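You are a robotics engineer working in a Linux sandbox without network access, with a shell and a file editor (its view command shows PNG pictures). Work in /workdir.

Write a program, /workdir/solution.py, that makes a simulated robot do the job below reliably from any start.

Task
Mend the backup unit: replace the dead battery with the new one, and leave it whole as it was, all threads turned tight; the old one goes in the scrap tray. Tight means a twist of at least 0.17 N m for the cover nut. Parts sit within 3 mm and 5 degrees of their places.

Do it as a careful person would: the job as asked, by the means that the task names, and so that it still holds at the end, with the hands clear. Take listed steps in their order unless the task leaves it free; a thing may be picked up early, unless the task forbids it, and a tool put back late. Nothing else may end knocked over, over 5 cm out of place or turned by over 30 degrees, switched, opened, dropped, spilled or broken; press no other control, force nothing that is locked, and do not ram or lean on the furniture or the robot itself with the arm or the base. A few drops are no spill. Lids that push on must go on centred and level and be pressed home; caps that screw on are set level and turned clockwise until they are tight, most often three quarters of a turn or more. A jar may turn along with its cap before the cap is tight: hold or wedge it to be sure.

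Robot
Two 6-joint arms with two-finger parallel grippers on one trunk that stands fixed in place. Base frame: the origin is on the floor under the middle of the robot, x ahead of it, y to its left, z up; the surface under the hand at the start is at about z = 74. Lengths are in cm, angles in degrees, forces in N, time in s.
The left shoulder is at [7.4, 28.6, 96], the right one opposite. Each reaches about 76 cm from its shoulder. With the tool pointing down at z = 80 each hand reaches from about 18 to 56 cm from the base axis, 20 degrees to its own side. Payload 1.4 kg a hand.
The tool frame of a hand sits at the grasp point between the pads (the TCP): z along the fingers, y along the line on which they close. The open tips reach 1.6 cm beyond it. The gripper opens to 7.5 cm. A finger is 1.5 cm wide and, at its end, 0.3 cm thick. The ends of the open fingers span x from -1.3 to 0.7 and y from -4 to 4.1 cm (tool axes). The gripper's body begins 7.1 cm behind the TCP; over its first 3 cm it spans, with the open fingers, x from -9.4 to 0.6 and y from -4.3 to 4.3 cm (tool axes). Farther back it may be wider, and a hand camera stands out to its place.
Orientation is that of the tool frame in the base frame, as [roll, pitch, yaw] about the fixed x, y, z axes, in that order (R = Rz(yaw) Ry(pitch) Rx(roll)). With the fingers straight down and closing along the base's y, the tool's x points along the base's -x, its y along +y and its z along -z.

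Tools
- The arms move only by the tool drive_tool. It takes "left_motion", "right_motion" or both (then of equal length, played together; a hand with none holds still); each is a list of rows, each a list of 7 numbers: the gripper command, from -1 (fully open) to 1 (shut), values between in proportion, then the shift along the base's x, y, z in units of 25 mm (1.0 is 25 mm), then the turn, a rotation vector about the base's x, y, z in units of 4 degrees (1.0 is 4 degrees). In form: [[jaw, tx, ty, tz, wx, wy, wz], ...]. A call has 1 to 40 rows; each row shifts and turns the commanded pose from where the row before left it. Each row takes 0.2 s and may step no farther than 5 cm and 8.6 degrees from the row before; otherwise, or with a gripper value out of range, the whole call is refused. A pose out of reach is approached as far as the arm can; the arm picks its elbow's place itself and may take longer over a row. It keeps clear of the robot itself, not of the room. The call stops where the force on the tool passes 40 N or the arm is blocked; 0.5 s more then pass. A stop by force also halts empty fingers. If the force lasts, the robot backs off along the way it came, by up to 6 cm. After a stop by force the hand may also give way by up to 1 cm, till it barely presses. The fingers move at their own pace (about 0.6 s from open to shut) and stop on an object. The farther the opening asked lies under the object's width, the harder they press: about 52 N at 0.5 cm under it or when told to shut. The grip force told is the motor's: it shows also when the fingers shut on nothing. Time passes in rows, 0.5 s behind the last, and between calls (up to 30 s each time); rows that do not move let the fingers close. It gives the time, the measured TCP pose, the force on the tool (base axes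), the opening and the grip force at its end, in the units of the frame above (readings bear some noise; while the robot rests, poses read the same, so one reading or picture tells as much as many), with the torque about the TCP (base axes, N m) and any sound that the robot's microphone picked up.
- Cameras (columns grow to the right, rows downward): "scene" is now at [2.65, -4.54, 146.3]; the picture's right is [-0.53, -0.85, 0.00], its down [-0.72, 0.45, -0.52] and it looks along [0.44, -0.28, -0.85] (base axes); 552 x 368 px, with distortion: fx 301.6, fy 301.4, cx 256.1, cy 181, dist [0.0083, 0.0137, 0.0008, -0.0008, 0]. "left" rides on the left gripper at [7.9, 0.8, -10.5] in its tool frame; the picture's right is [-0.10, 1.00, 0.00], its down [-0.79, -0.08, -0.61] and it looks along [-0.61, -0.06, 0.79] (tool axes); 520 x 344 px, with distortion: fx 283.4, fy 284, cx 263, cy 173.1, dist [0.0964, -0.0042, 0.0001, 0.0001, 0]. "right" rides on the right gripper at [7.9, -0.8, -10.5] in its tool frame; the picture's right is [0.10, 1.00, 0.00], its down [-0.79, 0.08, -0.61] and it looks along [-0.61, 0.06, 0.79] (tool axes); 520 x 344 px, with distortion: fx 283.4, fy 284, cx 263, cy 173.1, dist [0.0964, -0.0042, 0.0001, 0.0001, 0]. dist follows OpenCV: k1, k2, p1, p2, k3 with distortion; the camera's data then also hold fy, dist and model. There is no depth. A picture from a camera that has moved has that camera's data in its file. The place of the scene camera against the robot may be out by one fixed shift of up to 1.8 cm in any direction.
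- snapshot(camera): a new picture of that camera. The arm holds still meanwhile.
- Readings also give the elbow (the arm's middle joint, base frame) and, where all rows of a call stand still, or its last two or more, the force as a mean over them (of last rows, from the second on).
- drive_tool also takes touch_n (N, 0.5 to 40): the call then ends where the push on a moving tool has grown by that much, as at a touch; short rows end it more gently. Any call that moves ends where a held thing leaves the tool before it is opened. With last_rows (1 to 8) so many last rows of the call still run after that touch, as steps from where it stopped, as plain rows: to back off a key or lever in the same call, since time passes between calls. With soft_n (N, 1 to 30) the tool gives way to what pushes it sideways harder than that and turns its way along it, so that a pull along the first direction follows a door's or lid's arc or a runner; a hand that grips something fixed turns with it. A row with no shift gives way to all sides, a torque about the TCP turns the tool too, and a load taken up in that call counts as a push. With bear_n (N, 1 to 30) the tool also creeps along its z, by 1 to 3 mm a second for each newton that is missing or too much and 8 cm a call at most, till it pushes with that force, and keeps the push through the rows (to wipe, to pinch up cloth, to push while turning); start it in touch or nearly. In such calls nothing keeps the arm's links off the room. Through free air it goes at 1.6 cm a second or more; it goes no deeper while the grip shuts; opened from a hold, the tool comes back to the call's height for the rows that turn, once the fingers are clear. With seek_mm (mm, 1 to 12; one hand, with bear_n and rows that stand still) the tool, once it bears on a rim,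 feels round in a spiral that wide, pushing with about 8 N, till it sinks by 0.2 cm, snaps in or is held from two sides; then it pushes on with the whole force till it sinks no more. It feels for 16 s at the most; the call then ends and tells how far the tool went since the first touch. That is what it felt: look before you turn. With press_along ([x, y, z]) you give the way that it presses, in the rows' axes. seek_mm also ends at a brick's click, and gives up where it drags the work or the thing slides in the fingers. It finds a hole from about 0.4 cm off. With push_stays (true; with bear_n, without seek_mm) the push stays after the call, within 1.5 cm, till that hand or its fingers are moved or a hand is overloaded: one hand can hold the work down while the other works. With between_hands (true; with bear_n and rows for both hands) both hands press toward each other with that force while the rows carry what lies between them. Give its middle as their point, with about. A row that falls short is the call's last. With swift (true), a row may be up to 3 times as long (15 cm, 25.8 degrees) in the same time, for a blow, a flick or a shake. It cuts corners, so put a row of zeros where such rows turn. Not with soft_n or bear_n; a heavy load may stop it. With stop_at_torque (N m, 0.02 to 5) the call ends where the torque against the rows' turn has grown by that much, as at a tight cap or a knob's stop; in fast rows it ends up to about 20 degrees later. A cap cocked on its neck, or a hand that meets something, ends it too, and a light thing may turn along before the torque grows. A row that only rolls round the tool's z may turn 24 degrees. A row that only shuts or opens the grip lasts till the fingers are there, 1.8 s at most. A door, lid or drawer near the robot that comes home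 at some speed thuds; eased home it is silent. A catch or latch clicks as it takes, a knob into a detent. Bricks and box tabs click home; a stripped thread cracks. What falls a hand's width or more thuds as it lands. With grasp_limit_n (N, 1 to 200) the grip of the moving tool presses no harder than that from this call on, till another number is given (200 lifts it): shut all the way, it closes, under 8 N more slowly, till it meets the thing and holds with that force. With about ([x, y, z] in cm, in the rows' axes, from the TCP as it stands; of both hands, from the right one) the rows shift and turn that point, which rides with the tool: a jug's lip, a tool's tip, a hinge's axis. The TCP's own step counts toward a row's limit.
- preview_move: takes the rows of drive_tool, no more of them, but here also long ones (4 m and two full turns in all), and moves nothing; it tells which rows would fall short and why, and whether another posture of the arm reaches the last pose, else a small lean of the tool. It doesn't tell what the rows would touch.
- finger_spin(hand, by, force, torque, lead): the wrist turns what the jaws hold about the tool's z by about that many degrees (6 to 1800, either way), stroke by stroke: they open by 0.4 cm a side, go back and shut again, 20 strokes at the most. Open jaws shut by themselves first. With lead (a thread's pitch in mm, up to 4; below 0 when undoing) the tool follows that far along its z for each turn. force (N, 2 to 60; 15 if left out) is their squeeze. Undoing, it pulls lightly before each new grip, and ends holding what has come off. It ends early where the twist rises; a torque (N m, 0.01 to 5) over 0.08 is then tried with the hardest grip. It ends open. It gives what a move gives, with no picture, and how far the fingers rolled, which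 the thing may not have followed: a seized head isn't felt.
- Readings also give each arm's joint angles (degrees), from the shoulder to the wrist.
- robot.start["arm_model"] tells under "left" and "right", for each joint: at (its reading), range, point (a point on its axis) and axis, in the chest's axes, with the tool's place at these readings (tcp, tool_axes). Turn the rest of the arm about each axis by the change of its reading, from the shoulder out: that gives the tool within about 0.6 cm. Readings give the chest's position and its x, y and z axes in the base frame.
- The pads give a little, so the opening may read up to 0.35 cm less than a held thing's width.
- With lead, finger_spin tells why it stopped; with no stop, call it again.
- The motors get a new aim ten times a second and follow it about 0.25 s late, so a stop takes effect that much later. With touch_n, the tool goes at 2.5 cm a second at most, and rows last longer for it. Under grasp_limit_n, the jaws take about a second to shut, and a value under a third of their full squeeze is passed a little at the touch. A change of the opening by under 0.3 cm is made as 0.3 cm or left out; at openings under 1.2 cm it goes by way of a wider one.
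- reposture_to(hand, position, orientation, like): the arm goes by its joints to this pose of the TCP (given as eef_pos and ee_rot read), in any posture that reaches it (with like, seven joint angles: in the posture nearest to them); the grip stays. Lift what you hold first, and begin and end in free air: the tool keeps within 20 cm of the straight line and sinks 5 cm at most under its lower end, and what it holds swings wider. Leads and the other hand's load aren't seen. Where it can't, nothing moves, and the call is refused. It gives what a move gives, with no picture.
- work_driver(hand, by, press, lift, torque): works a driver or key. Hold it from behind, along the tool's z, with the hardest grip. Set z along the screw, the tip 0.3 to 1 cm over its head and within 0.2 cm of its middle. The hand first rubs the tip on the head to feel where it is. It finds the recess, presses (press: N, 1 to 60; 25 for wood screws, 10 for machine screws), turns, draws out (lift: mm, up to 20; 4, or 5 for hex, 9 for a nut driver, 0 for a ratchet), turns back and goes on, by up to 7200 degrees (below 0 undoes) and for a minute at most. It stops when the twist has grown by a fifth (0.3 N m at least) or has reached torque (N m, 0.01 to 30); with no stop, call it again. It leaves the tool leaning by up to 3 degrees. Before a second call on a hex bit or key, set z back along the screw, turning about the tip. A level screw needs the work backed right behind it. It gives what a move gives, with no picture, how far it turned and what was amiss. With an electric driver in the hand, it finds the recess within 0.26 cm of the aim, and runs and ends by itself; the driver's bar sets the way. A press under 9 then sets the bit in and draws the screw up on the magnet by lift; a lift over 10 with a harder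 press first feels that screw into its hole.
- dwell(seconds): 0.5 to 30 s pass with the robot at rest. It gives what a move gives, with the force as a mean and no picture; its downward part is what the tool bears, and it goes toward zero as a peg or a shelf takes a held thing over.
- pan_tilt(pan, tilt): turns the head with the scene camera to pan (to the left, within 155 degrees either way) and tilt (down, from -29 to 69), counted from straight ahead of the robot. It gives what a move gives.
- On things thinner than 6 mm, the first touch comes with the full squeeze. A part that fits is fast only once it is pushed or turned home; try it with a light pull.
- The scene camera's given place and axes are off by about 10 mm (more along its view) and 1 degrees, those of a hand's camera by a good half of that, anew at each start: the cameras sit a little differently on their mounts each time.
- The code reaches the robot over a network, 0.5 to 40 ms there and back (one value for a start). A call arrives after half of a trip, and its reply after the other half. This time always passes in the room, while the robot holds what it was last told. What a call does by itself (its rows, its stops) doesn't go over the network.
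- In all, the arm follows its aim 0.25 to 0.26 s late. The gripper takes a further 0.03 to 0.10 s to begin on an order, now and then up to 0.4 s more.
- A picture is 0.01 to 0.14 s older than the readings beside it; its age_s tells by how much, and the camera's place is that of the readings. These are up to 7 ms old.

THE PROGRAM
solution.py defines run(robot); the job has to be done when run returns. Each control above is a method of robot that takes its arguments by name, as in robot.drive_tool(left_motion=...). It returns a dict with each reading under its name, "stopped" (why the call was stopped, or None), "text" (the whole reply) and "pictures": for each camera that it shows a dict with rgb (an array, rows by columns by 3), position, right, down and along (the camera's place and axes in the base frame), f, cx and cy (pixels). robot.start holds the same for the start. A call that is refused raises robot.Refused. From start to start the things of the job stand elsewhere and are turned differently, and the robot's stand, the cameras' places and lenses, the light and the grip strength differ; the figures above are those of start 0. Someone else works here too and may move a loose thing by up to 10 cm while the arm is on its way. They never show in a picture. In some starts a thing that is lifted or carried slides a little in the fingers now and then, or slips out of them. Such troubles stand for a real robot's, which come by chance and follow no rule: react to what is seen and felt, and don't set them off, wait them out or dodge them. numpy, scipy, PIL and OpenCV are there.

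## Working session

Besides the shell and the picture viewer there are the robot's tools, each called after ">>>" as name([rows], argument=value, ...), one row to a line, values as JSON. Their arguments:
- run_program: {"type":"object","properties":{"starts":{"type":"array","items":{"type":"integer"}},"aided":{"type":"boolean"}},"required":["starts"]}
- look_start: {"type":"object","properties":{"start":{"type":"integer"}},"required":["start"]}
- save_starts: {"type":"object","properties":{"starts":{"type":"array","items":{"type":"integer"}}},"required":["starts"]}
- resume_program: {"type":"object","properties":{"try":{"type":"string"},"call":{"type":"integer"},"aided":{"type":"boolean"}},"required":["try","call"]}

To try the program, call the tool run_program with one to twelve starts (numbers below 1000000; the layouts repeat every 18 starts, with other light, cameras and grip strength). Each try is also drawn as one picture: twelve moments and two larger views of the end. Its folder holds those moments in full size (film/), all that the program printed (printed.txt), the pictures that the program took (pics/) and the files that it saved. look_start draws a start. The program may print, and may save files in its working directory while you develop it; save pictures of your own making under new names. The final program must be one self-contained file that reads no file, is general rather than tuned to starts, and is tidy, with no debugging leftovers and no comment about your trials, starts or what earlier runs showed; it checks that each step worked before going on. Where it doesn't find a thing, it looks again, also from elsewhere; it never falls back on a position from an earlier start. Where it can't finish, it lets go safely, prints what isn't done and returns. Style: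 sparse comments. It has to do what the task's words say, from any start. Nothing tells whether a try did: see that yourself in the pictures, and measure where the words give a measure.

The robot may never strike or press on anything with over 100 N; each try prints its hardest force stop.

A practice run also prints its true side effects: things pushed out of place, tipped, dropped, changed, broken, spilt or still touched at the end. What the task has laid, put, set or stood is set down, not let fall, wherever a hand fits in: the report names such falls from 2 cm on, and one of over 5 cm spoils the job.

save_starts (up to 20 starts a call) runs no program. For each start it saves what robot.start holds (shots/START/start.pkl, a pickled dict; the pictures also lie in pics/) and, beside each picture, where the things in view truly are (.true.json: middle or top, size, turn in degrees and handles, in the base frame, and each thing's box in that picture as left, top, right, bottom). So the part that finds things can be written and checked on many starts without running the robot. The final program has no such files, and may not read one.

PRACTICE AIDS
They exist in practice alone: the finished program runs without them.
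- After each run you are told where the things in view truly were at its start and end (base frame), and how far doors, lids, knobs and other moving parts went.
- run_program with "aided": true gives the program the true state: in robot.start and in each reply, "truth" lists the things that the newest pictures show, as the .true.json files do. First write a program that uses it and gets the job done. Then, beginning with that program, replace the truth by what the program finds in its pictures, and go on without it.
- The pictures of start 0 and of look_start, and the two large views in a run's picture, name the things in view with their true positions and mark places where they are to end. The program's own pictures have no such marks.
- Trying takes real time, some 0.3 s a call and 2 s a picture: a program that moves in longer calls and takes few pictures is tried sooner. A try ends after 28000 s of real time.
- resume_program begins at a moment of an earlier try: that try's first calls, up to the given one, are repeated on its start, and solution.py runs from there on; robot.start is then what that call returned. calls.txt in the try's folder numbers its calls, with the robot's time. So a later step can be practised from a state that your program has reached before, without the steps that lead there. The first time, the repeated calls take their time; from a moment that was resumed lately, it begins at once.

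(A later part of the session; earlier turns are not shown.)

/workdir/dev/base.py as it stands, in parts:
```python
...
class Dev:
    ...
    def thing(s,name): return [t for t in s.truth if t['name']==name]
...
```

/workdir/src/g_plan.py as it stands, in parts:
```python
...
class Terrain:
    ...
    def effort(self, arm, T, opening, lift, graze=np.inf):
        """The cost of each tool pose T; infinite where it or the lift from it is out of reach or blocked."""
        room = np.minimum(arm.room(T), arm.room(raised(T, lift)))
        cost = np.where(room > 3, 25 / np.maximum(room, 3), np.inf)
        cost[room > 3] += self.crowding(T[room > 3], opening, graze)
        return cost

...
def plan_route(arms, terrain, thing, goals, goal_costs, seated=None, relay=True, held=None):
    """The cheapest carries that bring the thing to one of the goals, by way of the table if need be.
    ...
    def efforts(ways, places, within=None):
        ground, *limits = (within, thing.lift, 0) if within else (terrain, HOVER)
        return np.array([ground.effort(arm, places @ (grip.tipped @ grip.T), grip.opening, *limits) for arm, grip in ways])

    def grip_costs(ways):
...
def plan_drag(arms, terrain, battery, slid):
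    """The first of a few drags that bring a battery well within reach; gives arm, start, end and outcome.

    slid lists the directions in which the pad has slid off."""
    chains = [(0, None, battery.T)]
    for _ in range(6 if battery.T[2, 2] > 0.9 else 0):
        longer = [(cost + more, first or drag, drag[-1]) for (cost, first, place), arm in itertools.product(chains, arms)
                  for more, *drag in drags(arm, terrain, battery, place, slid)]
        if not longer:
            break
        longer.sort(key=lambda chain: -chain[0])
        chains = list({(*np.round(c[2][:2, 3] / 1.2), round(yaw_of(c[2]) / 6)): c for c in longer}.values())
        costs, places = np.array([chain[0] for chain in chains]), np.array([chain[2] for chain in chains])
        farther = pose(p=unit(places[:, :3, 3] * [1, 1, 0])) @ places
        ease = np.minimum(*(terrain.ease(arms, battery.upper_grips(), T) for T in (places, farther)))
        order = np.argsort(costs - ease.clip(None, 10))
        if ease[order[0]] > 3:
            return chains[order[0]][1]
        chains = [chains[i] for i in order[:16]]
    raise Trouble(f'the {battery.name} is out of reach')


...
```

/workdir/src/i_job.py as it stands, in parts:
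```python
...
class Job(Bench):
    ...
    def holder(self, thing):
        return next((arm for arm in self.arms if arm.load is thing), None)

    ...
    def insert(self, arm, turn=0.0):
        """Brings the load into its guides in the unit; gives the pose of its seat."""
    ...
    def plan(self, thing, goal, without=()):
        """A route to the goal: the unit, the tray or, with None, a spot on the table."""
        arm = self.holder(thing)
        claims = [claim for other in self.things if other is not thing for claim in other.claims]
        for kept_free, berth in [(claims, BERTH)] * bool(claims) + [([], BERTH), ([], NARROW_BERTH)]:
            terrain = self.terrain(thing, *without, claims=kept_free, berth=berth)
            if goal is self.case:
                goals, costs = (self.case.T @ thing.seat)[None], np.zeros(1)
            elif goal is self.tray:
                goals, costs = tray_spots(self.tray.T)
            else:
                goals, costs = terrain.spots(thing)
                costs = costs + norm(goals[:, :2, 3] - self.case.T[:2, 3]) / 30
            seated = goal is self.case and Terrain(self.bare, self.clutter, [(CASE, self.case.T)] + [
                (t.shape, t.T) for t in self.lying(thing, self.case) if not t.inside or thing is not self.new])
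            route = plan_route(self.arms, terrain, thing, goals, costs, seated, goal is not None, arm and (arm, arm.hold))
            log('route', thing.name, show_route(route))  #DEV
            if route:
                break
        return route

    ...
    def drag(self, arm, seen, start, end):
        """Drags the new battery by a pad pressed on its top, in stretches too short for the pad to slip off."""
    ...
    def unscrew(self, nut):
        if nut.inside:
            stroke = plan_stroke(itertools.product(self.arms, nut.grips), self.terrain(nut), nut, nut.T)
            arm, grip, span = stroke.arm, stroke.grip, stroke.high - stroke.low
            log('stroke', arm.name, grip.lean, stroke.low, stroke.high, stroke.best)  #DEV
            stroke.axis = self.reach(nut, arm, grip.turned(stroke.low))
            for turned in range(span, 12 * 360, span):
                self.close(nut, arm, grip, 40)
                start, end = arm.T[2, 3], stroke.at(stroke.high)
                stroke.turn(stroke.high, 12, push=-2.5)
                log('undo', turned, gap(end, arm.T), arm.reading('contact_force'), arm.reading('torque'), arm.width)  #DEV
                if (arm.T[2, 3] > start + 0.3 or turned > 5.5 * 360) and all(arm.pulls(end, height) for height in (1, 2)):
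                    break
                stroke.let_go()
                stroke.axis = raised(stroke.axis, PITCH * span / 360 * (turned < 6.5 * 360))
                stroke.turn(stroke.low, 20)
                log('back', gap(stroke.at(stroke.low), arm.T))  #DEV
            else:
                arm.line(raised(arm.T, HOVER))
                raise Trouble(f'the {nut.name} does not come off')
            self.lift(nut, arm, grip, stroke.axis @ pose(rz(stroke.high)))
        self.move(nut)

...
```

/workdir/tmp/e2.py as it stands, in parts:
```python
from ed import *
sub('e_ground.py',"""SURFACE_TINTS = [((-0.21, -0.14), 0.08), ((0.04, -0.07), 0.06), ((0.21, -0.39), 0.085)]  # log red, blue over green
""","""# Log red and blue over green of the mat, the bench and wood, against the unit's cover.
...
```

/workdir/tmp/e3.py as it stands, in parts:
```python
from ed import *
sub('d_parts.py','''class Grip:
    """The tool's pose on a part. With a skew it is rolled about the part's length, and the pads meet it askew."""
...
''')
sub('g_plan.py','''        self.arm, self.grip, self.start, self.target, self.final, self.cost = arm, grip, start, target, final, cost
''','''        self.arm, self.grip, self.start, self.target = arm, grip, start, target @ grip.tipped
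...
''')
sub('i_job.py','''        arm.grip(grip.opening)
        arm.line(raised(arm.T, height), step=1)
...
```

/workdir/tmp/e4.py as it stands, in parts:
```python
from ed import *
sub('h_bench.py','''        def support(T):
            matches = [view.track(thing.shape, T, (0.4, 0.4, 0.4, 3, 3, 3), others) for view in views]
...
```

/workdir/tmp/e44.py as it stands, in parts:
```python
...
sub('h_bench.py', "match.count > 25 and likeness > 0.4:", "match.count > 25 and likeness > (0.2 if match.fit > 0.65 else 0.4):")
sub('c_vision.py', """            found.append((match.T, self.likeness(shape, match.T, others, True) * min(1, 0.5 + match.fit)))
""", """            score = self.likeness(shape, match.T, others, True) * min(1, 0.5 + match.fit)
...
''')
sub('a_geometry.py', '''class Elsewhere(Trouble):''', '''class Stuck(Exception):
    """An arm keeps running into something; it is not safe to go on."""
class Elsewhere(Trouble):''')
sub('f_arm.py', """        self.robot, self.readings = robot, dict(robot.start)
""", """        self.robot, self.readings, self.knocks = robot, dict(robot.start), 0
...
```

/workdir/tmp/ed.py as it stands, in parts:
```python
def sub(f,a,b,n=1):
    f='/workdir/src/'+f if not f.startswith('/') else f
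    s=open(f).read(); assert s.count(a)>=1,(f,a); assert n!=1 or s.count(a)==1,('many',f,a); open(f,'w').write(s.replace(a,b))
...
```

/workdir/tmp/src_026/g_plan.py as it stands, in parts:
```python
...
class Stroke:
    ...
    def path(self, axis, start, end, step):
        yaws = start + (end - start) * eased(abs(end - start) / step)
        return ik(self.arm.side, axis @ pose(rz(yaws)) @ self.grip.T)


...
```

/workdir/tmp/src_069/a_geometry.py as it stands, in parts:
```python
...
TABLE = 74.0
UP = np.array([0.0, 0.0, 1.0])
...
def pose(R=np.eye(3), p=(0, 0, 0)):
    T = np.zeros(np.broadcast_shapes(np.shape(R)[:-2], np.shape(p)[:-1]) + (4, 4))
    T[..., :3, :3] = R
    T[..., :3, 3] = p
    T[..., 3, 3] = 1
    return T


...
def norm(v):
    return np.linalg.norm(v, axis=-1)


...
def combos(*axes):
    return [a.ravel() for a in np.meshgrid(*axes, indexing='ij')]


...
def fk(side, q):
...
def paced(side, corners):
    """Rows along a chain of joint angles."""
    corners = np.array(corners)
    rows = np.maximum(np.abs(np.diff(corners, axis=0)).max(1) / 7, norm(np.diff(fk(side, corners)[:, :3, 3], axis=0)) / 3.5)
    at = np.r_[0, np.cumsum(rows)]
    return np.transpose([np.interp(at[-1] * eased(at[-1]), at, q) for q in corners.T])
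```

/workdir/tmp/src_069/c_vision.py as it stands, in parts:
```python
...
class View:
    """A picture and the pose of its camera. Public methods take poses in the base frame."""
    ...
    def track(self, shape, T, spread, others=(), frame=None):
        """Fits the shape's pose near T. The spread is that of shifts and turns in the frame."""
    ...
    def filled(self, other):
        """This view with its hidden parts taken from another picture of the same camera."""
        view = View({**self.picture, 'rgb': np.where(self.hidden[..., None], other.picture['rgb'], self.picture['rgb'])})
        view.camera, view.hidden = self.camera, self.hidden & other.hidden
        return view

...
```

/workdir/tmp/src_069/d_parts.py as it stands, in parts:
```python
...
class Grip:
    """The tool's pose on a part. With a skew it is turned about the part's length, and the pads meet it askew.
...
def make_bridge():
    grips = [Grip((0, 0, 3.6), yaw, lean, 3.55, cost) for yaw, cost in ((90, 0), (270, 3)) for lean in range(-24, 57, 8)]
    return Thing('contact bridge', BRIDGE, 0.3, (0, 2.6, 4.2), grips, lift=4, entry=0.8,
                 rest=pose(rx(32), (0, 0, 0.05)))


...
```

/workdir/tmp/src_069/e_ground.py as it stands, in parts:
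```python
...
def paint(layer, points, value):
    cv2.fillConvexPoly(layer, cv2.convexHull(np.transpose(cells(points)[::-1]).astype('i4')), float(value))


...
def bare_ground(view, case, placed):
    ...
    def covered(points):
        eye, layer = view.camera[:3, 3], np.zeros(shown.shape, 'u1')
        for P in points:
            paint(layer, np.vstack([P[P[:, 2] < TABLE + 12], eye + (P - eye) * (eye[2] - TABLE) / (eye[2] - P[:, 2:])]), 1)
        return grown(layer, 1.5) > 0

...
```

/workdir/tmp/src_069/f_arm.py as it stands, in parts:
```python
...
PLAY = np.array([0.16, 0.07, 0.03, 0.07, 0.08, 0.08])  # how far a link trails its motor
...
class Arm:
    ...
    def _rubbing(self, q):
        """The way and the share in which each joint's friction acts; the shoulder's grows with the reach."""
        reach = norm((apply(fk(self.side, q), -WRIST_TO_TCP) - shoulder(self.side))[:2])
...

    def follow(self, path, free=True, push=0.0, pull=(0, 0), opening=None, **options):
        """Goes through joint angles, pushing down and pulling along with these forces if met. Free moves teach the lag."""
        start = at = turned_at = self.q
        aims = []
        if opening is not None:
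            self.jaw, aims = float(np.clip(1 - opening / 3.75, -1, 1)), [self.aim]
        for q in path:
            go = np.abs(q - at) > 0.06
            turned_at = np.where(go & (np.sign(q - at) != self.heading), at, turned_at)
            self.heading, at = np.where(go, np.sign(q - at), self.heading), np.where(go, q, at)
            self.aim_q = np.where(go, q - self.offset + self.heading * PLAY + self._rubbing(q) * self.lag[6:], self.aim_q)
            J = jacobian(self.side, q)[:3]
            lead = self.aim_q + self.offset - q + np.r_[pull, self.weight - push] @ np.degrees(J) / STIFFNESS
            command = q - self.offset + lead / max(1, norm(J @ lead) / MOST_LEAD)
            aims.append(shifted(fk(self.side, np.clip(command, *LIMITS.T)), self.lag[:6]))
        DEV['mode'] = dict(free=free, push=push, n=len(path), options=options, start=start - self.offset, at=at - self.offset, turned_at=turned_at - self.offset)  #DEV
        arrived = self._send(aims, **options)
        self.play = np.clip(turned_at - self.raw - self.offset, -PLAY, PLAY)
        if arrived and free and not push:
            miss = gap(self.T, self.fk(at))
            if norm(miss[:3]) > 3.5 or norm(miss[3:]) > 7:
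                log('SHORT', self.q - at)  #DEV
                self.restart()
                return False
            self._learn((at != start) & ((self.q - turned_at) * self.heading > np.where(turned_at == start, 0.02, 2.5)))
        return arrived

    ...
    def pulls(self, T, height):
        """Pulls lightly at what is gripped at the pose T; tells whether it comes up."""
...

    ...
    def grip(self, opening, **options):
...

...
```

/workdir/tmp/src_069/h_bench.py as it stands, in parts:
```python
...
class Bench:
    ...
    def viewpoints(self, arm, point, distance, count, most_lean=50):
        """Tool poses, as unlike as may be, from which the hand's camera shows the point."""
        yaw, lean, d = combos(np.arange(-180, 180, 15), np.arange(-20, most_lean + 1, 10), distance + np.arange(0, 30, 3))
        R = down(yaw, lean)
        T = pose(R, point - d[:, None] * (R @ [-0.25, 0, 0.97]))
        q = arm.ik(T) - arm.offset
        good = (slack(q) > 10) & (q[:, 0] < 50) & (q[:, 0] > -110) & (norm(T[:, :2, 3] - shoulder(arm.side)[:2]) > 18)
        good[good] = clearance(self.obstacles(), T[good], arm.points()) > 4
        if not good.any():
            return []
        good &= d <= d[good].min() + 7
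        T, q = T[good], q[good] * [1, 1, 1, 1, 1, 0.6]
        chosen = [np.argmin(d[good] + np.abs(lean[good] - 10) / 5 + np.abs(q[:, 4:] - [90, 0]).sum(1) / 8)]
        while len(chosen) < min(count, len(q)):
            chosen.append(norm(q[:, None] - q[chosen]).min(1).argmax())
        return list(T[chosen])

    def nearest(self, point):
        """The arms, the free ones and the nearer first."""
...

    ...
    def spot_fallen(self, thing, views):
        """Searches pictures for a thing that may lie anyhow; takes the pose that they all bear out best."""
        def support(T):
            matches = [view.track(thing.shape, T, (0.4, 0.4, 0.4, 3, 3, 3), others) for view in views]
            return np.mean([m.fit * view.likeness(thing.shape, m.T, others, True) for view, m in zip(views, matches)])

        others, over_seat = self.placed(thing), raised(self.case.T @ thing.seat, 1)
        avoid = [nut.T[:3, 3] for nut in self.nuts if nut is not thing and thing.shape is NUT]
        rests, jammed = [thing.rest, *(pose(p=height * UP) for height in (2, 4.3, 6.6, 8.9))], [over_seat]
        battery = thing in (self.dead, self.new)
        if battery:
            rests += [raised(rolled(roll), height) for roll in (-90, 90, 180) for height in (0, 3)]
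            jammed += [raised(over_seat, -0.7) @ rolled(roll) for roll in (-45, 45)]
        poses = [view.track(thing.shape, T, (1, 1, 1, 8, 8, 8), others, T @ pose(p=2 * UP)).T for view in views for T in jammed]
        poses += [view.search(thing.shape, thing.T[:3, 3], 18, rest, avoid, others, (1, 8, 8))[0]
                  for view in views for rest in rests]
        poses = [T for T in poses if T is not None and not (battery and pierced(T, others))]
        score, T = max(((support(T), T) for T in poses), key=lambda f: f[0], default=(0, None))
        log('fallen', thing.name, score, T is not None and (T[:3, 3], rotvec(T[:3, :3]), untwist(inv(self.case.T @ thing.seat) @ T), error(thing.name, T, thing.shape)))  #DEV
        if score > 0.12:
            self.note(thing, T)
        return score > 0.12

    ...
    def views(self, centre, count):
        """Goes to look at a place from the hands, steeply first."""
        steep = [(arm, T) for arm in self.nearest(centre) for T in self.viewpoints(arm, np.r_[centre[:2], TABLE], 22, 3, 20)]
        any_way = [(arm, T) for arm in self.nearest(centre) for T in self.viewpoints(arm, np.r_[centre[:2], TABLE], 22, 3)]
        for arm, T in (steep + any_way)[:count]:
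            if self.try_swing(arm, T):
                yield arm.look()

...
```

```bash
cd /workdir; python - <<'E'
import sys; sys.path.insert(0,'tmp')
from ed import sub
sub('a_geometry.py',"""    rows = np.maximum(np.abs(np.diff(corners, axis=0)).max(1) / 7, norm(np.diff(fk(side, corners)[:, :3, 3], axis=0)) / 3.5)
    at = np.r_[0, np.cumsum(rows)]
""","""    turns, shifts = np.abs(np.diff(corners, axis=0)).max(1), norm(np.diff(fk(side, corners)[:, :3, 3], axis=0))
    at = np.r_[0, np.cumsum(np.maximum(turns / 7, shifts / 3.5))]
""")
sub('c_vision.py',"""        view = View({**self.picture, 'rgb': np.where(self.hidden[..., None], other.picture['rgb'], self.picture['rgb'])})
""","""        rgb = np.where(self.hidden[..., None], other.picture['rgb'], self.picture['rgb'])
        view = View({**self.picture, 'rgb': rgb})
""")
sub('d_parts.py',"""    grips = [Grip((0, 0, 3.6), yaw, lean, 3.55, cost) for yaw, cost in ((90, 0), (270, 3)) for lean in range(-24, 57, 8)]
""","""    leans = range(-24, 57, 8)
    grips = [Grip((0, 0, 3.6), yaw, lean, 3.55, cost) for yaw, cost in ((90, 0), (270, 3)) for lean in leans]
""")
sub('e_ground.py',"""            paint(layer, np.vstack([P[P[:, 2] < TABLE + 12], eye + (P - eye) * (eye[2] - TABLE) / (eye[2] - P[:, 2:])]), 1)
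""","""            shadow = eye + (P - eye) * (eye[2] - TABLE) / (eye[2] - P[:, 2:])
            paint(layer, np.vstack([P[P[:, 2] < TABLE + 12], shadow]), 1)
""")
sub('f_arm.py',"""Goes through joint angles, pushing down and pulling along with these forces if met. Free moves teach the lag.""",
"""Goes through joint angles; if met, pushes down and pulls along so hard. Free moves teach the lag.""")
sub('f_arm.py',"""            self.aim_q = np.where(go, q - self.offset + self.heading * PLAY + self._rubbing(q) * self.lag[6:], self.aim_q)
""","""            trailing = self.heading * PLAY + self._rubbing(q) * self.lag[6:]
            self.aim_q = np.where(go, q - self.offset + trailing, self.aim_q)
""")
sub('g_plan.py',"""        return np.array([ground.effort(arm, places @ (grip.tipped @ grip.T), grip.opening, *limits) for arm, grip in ways])
""","""        return np.array([ground.effort(arm, places @ (g.tipped @ g.T), g.opening, *limits) for arm, g in ways])
""")
sub('g_plan.py',"""        longer = [(cost + more, first or drag, drag[-1]) for (cost, first, place), arm in itertools.product(chains, arms)
""","""        longer = [(cost + more, first or drag, drag[-1]) for cost, first, place in chains for arm in arms
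""")
sub('h_bench.py',"""        yaw, lean, d = combos(np.arange(-180, 180, 15), np.arange(-20, most_lean + 1, 10), distance + np.arange(0, 30, 3))
""","""        yaw, lean, d = combos(range(-180, 180, 15), range(-20, most_lean + 1, 10), distance + np.arange(0, 30, 3))
""")
sub('h_bench.py',"""        poses = [view.track(thing.shape, T, (1, 1, 1, 8, 8, 8), others, T @ pose(p=2 * UP)).T for view in views for T in jammed]
""","""        poses = [view.track(thing.shape, T, (1, 1, 1, 8, 8, 8), others, T @ pose(p=2 * UP)).T
                 for view in views for T in jammed]
""")
sub('h_bench.py',"""        steep = [(arm, T) for arm in self.nearest(centre) for T in self.viewpoints(arm, np.r_[centre[:2], TABLE], 22, 3, 20)]
        any_way = [(arm, T) for arm in self.nearest(centre) for T in self.viewpoints(arm, np.r_[centre[:2], TABLE], 22, 3)]
        for arm, T in (steep + any_way)[:count]:
""","""        poses = [(arm, T) for most_lean in (20, 50) for arm in self.nearest(centre)
                 for T in self.viewpoints(arm, np.r_[centre[:2], TABLE], 22, 3, most_lean)]
        for arm, T in poses[:count]:
""")
sub('i_job.py',"""            route = plan_route(self.arms, terrain, thing, goals, costs, seated, goal is not None, arm and (arm, arm.hold))
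""","""            route = plan_route(self.arms, terrain, thing, goals, costs, seated, goal is not None, held)
""")
sub('i_job.py',"""        arm = self.holder(thing)
        claims = [""","""        held = (arm := self.holder(thing)) and (arm, arm.hold)
        claims = [""")
sub('i_job.py',"""                if (arm.T[2, 3] > start + 0.3 or turned > 5.5 * 360) and all(arm.pulls(end, height) for height in (1, 2)):
""","""                may_be_free = arm.T[2, 3] > start + 0.3 or turned > 5.5 * 360
                if may_be_free and all(arm.pulls(end, height) for height in (1, 2)):
""")
E
python build.py lib; (cd tmp; OMP_NUM_THREADS=1 python ps.py 0 0 0/20); python build.py final; cp solution.py tmp/final_070.py; awk 'length>120' solution.py | wc -l; grep -c "DEV\|hooks" solution.py
```

```text
2149 lines
18 0 legs 10 drags 0 leans 38 15 24 32 8 10 10 8 32 24 t2 
50 14 legs 12 drags 2 leans 55 30 15 48 40 24 20 55 20 16 40 48 t13 
122 14 legs 12 drags 2 leans 60 30 15 40 40 24 30 30 20 24 40 40 t12 
149 5 legs 12 drags 0 leans 55 15 15 40 32 16 20 20 20 16 32 40 t10 
2094 lines
0
0
```

>>> run_program(starts=[200,201,202,203,204,205,206,207,208,209,210,211])

```text
start 200: the program ran to its end; ended at 1016 s after 569 calls; force stops 0; side effects: none; picture: runs/070_start200/film.png
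truly, at the start (base frame, cm): backup unit case middle [50.8, 20.7, 78.9], turned -62.0 degrees; new battery middle [56.7, 1.4, 76.8], turned -100.0 degrees; backup unit cover middle [50.8, 20.7, 81.5], turned -62.0 degrees; cover nut middle [44.6, 25.6, 83.6], turned -62.0 degrees; cover nut middle [51.5, 12.9, 83.6], turned -62.0 degrees; scrap tray top [41.3, -10.6, 74.4], turned -83.0 degrees; scrap tray middle [41.3, -10.6, 75.7], turned -83.0 degrees
truly, at the end (base frame, cm): backup unit case middle [50.8, 20.8, 78.9], turned -62.0 degrees; backup unit cover middle [50.6, 20.8, 81.5], turned -62.0 degrees; cover nut middle [44.6, 25.7, 83.6], turned 6.0 degrees; cover nut middle [51.4, 13.0, 83.6], turned -31.0 degrees; dead battery middle [40.9, -9.7, 77.2], turned 7.0 degrees; folded orange t-shirt middle [50.7, -42.7, 76.9], turned -89.0 degrees; folded orange t-shirt middle [52.5, -43.4, 74.9], turned -91.0 degrees
The battery is replaced and the unit is closed.

start 201: the program ran to its end; ended at 1197 s after 655 calls; force stops 0; side effects: none; picture: runs/070_start201/film.png
truly, at the start (base frame, cm): backup unit case middle [52.1, 17.9, 78.9], turned -73.0 degrees; new battery middle [70.9, -13.6, 76.8], turned -85.0 degrees; backup unit cover middle [52.1, 17.9, 81.5], turned -73.0 degrees; cover nut middle [47.0, 23.8, 83.6], turned -73.0 degrees; cover nut middle [51.3, 10.1, 83.6], turned -73.0 degrees; scrap tray top [50.9, -23.6, 74.4], turned -93.0 degrees; scrap tray middle [50.9, -23.6, 75.7], turned -93.0 degrees
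truly, at the end (base frame, cm): backup unit case middle [52.1, 17.9, 78.9], turned -73.0 degrees; backup unit cover middle [52.0, 17.9, 81.5], turned -73.0 degrees; cover nut middle [47.0, 23.8, 83.6], turned -44.0 degrees; cover nut middle [51.3, 10.1, 83.6], turned 147.0 degrees; dead battery middle [48.8, -24.0, 77.2], turned -53.0 degrees; scrap tray top [50.9, -23.6, 74.4], turned -93.0 degrees
The battery is replaced and the unit is closed.

start 202: the program ran to its end; ended at 1000 s after 544 calls; force stops 0; side effects: none; picture: runs/070_start202/film.png
truly, at the start (base frame, cm): backup unit case middle [41.5, 34.4, 78.9], turned -62.0 degrees; new battery middle [56.4, 0.7, 76.8], turned -168.0 degrees; backup unit cover middle [41.5, 34.4, 81.5], turned -62.0 degrees; cover nut middle [35.4, 39.4, 83.6], turned -62.0 degrees; cover nut middle [42.0, 26.6, 83.6], turned -62.0 degrees; scrap tray top [40.5, -16.5, 74.4], turned -88.0 degrees; scrap tray middle [40.5, -16.5, 75.7], turned -88.0 degrees; folded orange t-shirt middle [50.7, -47.7, 76.9], turned -89.0 degrees; folded orange t-shirt middle [52.5, -48.4, 74.9], turned -91.0 degrees
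truly, at the end (base frame, cm): backup unit case middle [41.5, 34.5, 78.9], turned -62.0 degrees; backup unit cover middle [41.4, 34.4, 81.5], turned -63.0 degrees; cover nut middle [35.4, 39.4, 83.6], turned -15.0 degrees; cover nut middle [42.1, 26.6, 83.6], turned -25.0 degrees; dead battery middle [39.1, -16.0, 77.2], turned -78.0 degrees; folded orange t-shirt middle [50.7, -47.7, 76.9], turned -89.0 degrees; folded orange t-shirt middle [52.5, -48.4, 74.9], turned -91.0 degrees
The battery is replaced and the unit is closed.

start 203: the program ran to its end; ended at 1058 s after 562 calls; force stops 0; side effects: none; picture: runs/070_start203/film.png
truly, at the start (base frame, cm): backup unit case middle [49.9, 29.5, 78.9], turned -61.0 degrees; new battery middle [70.7, -4.6, 76.8], turned -3.0 degrees; backup unit cover middle [49.9, 29.6, 81.5], turned -61.0 degrees; cover nut middle [43.7, 34.3, 83.6], turned -61.0 degrees; cover nut middle [50.7, 21.8, 83.6], turned -61.0 degrees; scrap tray top [53.2, -22.2, 74.4], turned -122.0 degrees; scrap tray middle [53.2, -22.2, 75.7], turned -122.0 degrees
truly, at the end (base frame, cm): backup unit case middle [49.9, 29.5, 78.9], turned -61.0 degrees; backup unit cover middle [49.7, 29.6, 81.5], turned -61.0 degrees; cover nut middle [43.7, 34.3, 83.6], turned -36.0 degrees; cover nut middle [50.7, 21.7, 83.6], turned -69.0 degrees; dead battery middle [52.6, -22.1, 77.2], turned -32.0 degrees
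The battery is replaced and the unit is closed.

start 204: the program ran to its end; ended at 1093 s after 633 calls; force stops 0; side effects: none; picture: runs/070_start204/film.png
truly, at the start (base frame, cm): backup unit case middle [55.4, 23.2, 78.9], turned -117.0 degrees; new battery middle [71.9, -11.1, 76.8], turned -25.0 degrees; backup unit cover middle [55.4, 23.2, 81.5], turned -117.0 degrees; cover nut middle [55.9, 31.0, 83.6], turned -117.0 degrees; cover nut middle [49.4, 18.2, 83.6], turned -117.0 degrees; scrap tray top [52.9, -24.1, 74.4], turned -107.0 degrees; scrap tray middle [52.9, -24.1, 75.7], turned -107.0 degrees
truly, at the end (base frame, cm): backup unit case middle [55.3, 23.2, 78.9], turned -116.0 degrees; backup unit cover middle [55.2, 23.1, 81.5], turned -116.0 degrees; cover nut middle [55.7, 31.1, 83.6], turned -114.0 degrees; cover nut middle [49.3, 18.2, 83.6], turned 169.0 degrees; dead battery middle [52.4, -24.1, 77.2], turned 164.0 degrees
The battery is replaced and the unit is closed.

start 205: the program ran to its end; ended at 1052 s after 599 calls; force stops 0; side effects: none; picture: runs/070_start205/film.png
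truly, at the start (base frame, cm): backup unit case middle [49.1, 10.2, 78.9], turned -73.0 degrees; new battery middle [73.8, 11.2, 76.8], turned -47.0 degrees; backup unit cover middle [49.1, 10.2, 81.5], turned -73.0 degrees; cover nut middle [44.0, 16.1, 83.6], turned -73.0 degrees; cover nut middle [48.3, 2.4, 83.6], turned -73.0 degrees; scrap tray top [70.2, -7.0, 74.4], turned -34.0 degrees
truly, at the end (base frame, cm): backup unit case middle [48.9, 10.2, 78.9], turned -74.0 degrees; backup unit cover middle [48.9, 10.2, 81.5], turned -74.0 degrees; cover nut middle [43.9, 16.3, 83.6], turned -24.0 degrees; cover nut middle [47.9, 2.4, 83.6], turned -74.0 degrees; dead battery middle [68.9, -8.1, 77.2], turned -153.0 degrees; scrap tray top [70.2, -7.0, 74.4], turned -34.0 degrees; screen cloth middle [16.2, 59.0, 74.3], its own corners [[17.2, 44.7, 74.3], [30.3, 59.4, 74.3], [15.5, 72.7, 74.3], [2.4, 57.9, 74.3]], 100% lying open; screwdriver middle [36.4, 74.2, 75.1], turned -135.0 degrees; charger box middle [3.5, -79.2, 75.8], turned -131.0 degrees
The battery is replaced and the unit is closed.

start 206: the program ran to its end; ended at 1125 s after 665 calls; force stops 0; side effects: none; picture: runs/070_start206/film.png
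truly, at the start (base frame, cm): backup unit case middle [53.0, 13.8, 78.9], turned -66.0 degrees; new battery middle [59.2, -5.5, 76.8], turned -91.0 degrees; backup unit cover middle [53.0, 13.8, 81.5], turned -66.0 degrees; cover nut middle [47.3, 19.1, 83.6], turned -66.0 degrees; cover nut middle [53.1, 5.9, 83.6], turned -66.0 degrees; scrap tray top [44.8, -17.2, 74.4], turned -86.0 degrees; scrap tray middle [44.8, -17.2, 75.7], turned -86.0 degrees
truly, at the end (base frame, cm): backup unit case middle [52.9, 13.7, 78.9], turned -67.0 degrees; backup unit cover middle [52.8, 13.8, 81.5], turned -67.0 degrees; cover nut middle [47.2, 19.2, 83.6], turned -18.0 degrees; cover nut middle [52.8, 5.9, 83.6], turned 179.0 degrees; dead battery middle [45.5, -17.2, 77.2], turned -26.0 degrees; scrap tray top [44.8, -17.3, 74.4], turned -86.0 degrees; folded orange t-shirt middle [50.7, -47.7, 76.9], turned -89.0 degrees; folded orange t-shirt middle [52.5, -48.4, 74.9], turned -91.0 degrees
The battery is replaced and the unit is closed.

start 207: the program ran to its end; ended at 1008 s after 562 calls; force stops 0; side effects: none; picture: runs/070_start207/film.png
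truly, at the start (base frame, cm): backup unit case middle [47.5, 28.3, 78.9], turned -134.0 degrees; new battery middle [66.1, -9.1, 76.8], turned -129.0 degrees; backup unit cover middle [47.5, 28.3, 81.5], turned -134.0 degrees; cover nut middle [50.4, 35.6, 83.6], turned -134.0 degrees; cover nut middle [40.3, 25.3, 83.6], turned -134.0 degrees; scrap tray top [60.4, -26.3, 74.4], turned -84.0 degrees
truly, at the end (base frame, cm): backup unit case middle [47.5, 28.3, 78.9], turned -135.0 degrees; backup unit cover middle [47.4, 28.3, 81.5], turned -134.0 degrees; cover nut middle [50.4, 35.6, 83.6], turned -76.0 degrees; cover nut middle [40.2, 25.4, 83.6], turned -94.0 degrees; dead battery middle [59.6, -26.4, 77.2], turned -175.0 degrees
The battery is replaced and the unit is closed.

start 208: the program ran to its end; ended at 1140 s after 615 calls; force stops 0; side effects: none; picture: runs/070_start208/film.png
truly, at the start (base frame, cm): backup unit case middle [53.8, 20.4, 78.9], turned -148.0 degrees; new battery middle [59.6, 0.3, 76.8], turned -72.0 degrees; backup unit cover middle [53.8, 20.4, 81.5], turned -148.0 degrees; cover nut middle [58.3, 26.8, 83.6], turned -148.0 degrees; cover nut middle [46.1, 19.2, 83.6], turned -148.0 degrees; scrap tray top [42.3, -15.9, 74.4], turned -84.0 degrees; scrap tray middle [42.3, -15.9, 75.7], turned -84.0 degrees
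truly, at the end (base frame, cm): backup unit case middle [53.4, 20.5, 78.9], turned -146.0 degrees; backup unit cover middle [53.4, 20.6, 81.5], turned -146.0 degrees; cover nut middle [57.7, 27.1, 83.6], turned 97.0 degrees; cover nut middle [45.7, 19.1, 83.6], turned -95.0 degrees; dead battery middle [38.2, -16.3, 77.2], turned 96.0 degrees; folded orange t-shirt middle [50.7, -42.7, 76.9], turned -89.0 degrees; folded orange t-shirt middle [52.5, -43.4, 74.9], turned -91.0 degrees
The battery is replaced and the unit is closed.

start 209: the program ran to its end; ended at 1053 s after 579 calls; force stops 0; side effects: none; picture: runs/070_start209/film.png
truly, at the start (base frame, cm): backup unit case middle [42.2, 29.3, 78.9], turned -112.0 degrees; new battery middle [54.7, -5.0, 76.8], turned 151.0 degrees; backup unit cover middle [42.2, 29.3, 81.5], turned -112.0 degrees; cover nut middle [42.0, 37.1, 83.6], turned -112.0 degrees; cover nut middle [36.6, 23.8, 83.6], turned -112.0 degrees; scrap tray top [47.3, -23.1, 74.4], turned -67.0 degrees; scrap tray middle [47.3, -23.1, 75.7], turned -67.0 degrees
truly, at the end (base frame, cm): backup unit case middle [42.1, 29.3, 78.9], turned -112.0 degrees; backup unit cover middle [42.0, 29.3, 81.5], turned -112.0 degrees; cover nut middle [41.9, 37.1, 83.6], turned 6.0 degrees; cover nut middle [36.5, 23.8, 83.6], turned -79.0 degrees; dead battery middle [46.4, -23.3, 77.2], turned -157.0 degrees; scrap tray top [47.3, -23.1, 74.4], turned -67.0 degrees; folded orange t-shirt middle [45.7, -52.7, 76.9], turned -89.0 degrees; folded orange t-shirt middle [47.5, -53.4, 74.9], turned -91.0 degrees; screen cloth middle [48.2, 65.2, 74.3], its own corners [[38.7, 54.5, 74.3], [58.4, 55.6, 74.3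], [57.3, 75.4, 74.3], [37.6, 74.3, 74.3]], 100% lying open
The battery is replaced and the unit is closed.

start 210: the program ran to its end; ended at 1084 s after 610 calls; force stops 0; side effects: none; picture: runs/070_start210/film.png
truly, at the start (base frame, cm): backup unit case middle [48.0, 23.2, 78.9], turned -36.0 degrees; new battery middle [59.6, -4.9, 76.8], turned -94.0 degrees; backup unit cover middle [48.0, 23.2, 81.5], turned -36.0 degrees; cover nut middle [40.3, 25.0, 83.6], turned -36.0 degrees; cover nut middle [52.0, 16.5, 83.6], turned -36.0 degrees; scrap tray top [50.7, -20.4, 74.4], turned -96.0 degrees; scrap tray middle [50.7, -20.4, 75.7], turned -96.0 degrees
truly, at the end (base frame, cm): backup unit case middle [48.0, 23.2, 78.9], turned -36.0 degrees; backup unit cover middle [47.9, 23.2, 81.5], turned -36.0 degrees; cover nut middle [40.3, 25.0, 83.6], turned -47.0 degrees; cover nut middle [51.9, 16.4, 83.6], turned -23.0 degrees; dead battery middle [50.2, -20.5, 77.2], turned -6.0 degrees; folded orange t-shirt middle [50.7, -47.7, 76.9], turned -89.0 degrees; folded orange t-shirt middle [52.5, -48.4, 74.9], turned -91.0 degrees
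The battery is replaced and the unit is closed.

start 211: the program ran to its end; ended at 1049 s after 572 calls; force stops 0; side effects: none; picture: runs/070_start211/film.png
truly, at the start (base frame, cm): backup unit case middle [50.9, 18.8, 78.9], turned -74.0 degrees; new battery middle [68.5, 0.2, 76.8], turned -119.0 degrees; backup unit cover middle [50.9, 18.8, 81.5], turned -74.0 degrees; cover nut middle [45.9, 24.8, 83.6], turned -74.0 degrees; cover nut middle [49.9, 11.0, 83.6], turned -74.0 degrees; scrap tray top [60.0, -21.7, 74.4], turned -92.0 degrees; scrap tray middle [60.0, -21.7, 75.7], turned -92.0 degrees
truly, at the end (base frame, cm): backup unit case middle [50.8, 18.7, 78.9], turned -74.0 degrees; backup unit cover middle [50.7, 18.8, 81.5], turned -73.0 degrees; cover nut middle [45.8, 24.8, 83.6], turned -39.0 degrees; cover nut middle [49.9, 11.0, 83.6], turned 163.0 degrees; dead battery middle [59.9, -22.2, 77.2], turned -1.0 degrees; scrap tray top [60.0, -21.7, 74.4], turned -92.0 degrees
The battery is replaced and the unit is closed.
```

```bash
cd /workdir; ls runs/070_start205; ls runs/070_start205/pics | wc -l; ls runs/070_start205/pics | tail -30 | tr '\n' ' '; tail -12 runs/070_start205/calls.txt | cut -c1-260; cat runs/070_start205/printed.txt
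```

```text
calls.txt
film
film.png
pics
printed.txt
solution.py
166
424_left.json 424_left.png 428_left.json 428_left.png 431_left.json 431_left.png 433_left.json 433_left.png 445_left.json 445_left.png 448_left.json 448_left.png 452_left.json 452_left.png 454_left.json 454_left.png 456_left.json 456_left.png 527_left.json 527_left.png 530_left.json 530_left.png 537_left.json 537_left.png 539_left.json 539_left.png 541_left.json 541_left.png 652_left.json 652_left.png 588 1036.1 s drive_tool
589 1036.9 s drive_tool
590 1037.8 s drive_tool
591 1039.3 s drive_tool
592 1041.1 s drive_tool
593 1042.4 s drive_tool
594 1043.9 s drive_tool
595 1044.7 s drive_tool
596 1045.6 s drive_tool
597 1047.5 s drive_tool
598 1047.5 s snapshot
599 1052.2 s drive_tool
The battery is replaced and the unit is closed.
```

View /workdir/runs/070_start205/film.png

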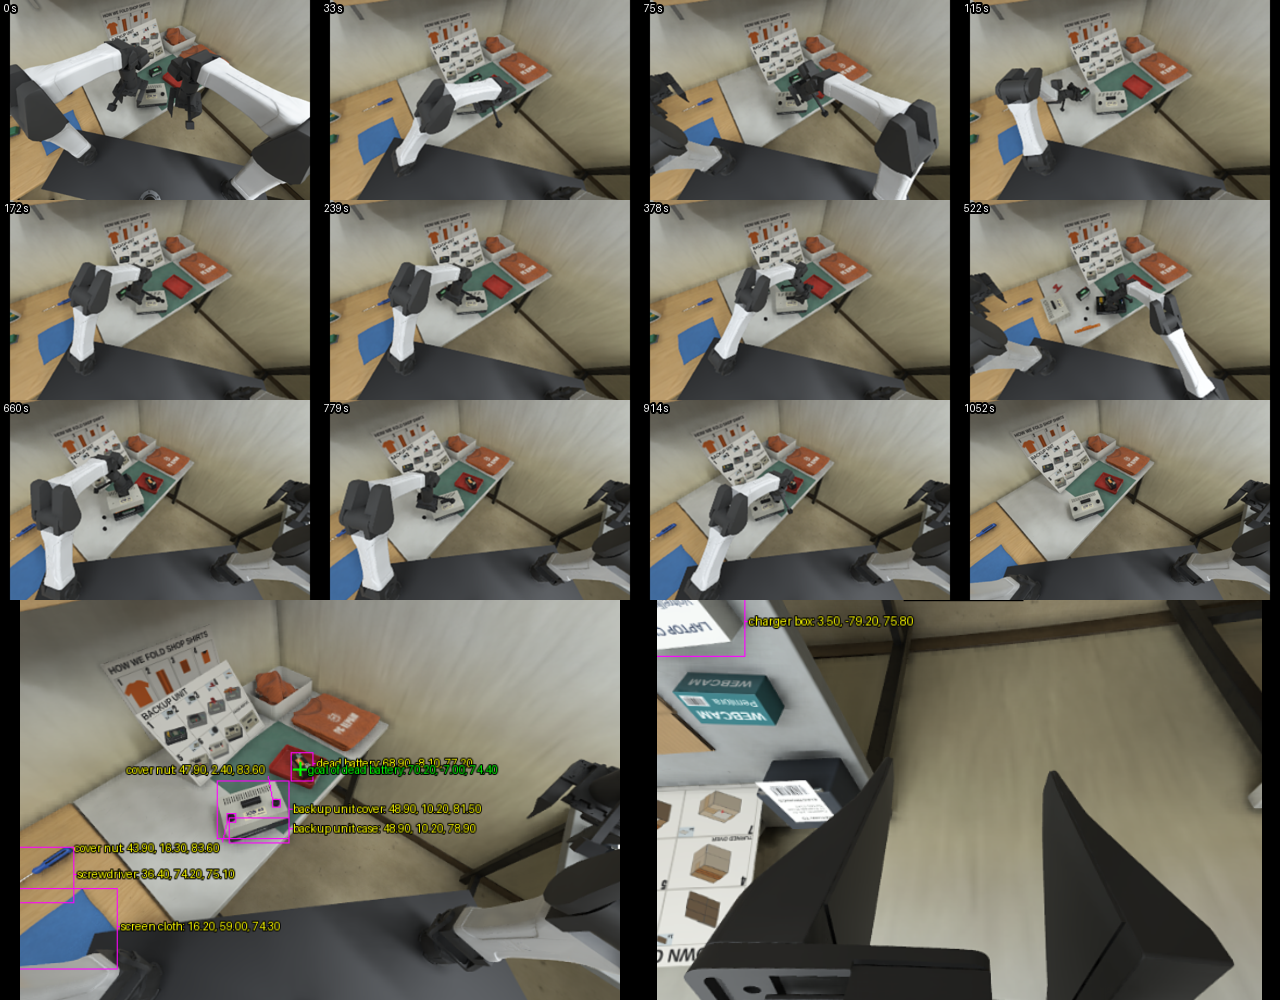

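```bash
cd /workdir; cat > tmp/inside.py <<'E'
import sys,glob,cv2,numpy as np
tiles=[]
for d in sorted(glob.glob(f'/workdir/runs/{sys.argv[1]}_*')):
    fs=[f for f in sorted(glob.glob(d+'/pics/*.png'),key=lambda f:int(f.split('/')[-1].split('_')[0])) if 'scene' not in f]
    pick=None
    for f in fs[::-1]:
        im=cv2.imread(f); h=cv2.cvtColor(im,cv2.COLOR_BGR2HSV)[:230,130:390].astype(int)
        orange=((h[...,0]>9)&(h[...,0]<20)&(h[...,1]>150)&(h[...,2]>110)).sum()
        red=(((h[...,0]<6)|(h[...,0]>174))&(h[...,1]>140)&(h[...,2]>70)).sum()
        if orange>2500 and red>600: pick=f; break
    im=cv2.resize(cv2.imread(pick),(416,275)); cv2.putText(im,d[-3:]+' '+pick.split('/')[-1],(4,16),0,.55,(0,255,255),2); tiles.append(im)
while len(tiles)%3: tiles.append(0*tiles[0])
cv2.imwrite('/workdir/tmp/a.png',np.vstack([np.hstack(tiles[i:i+3]) for i in range(0,len(tiles),3)]))
E
python tmp/inside.py 070
```

```text
(no output)
```

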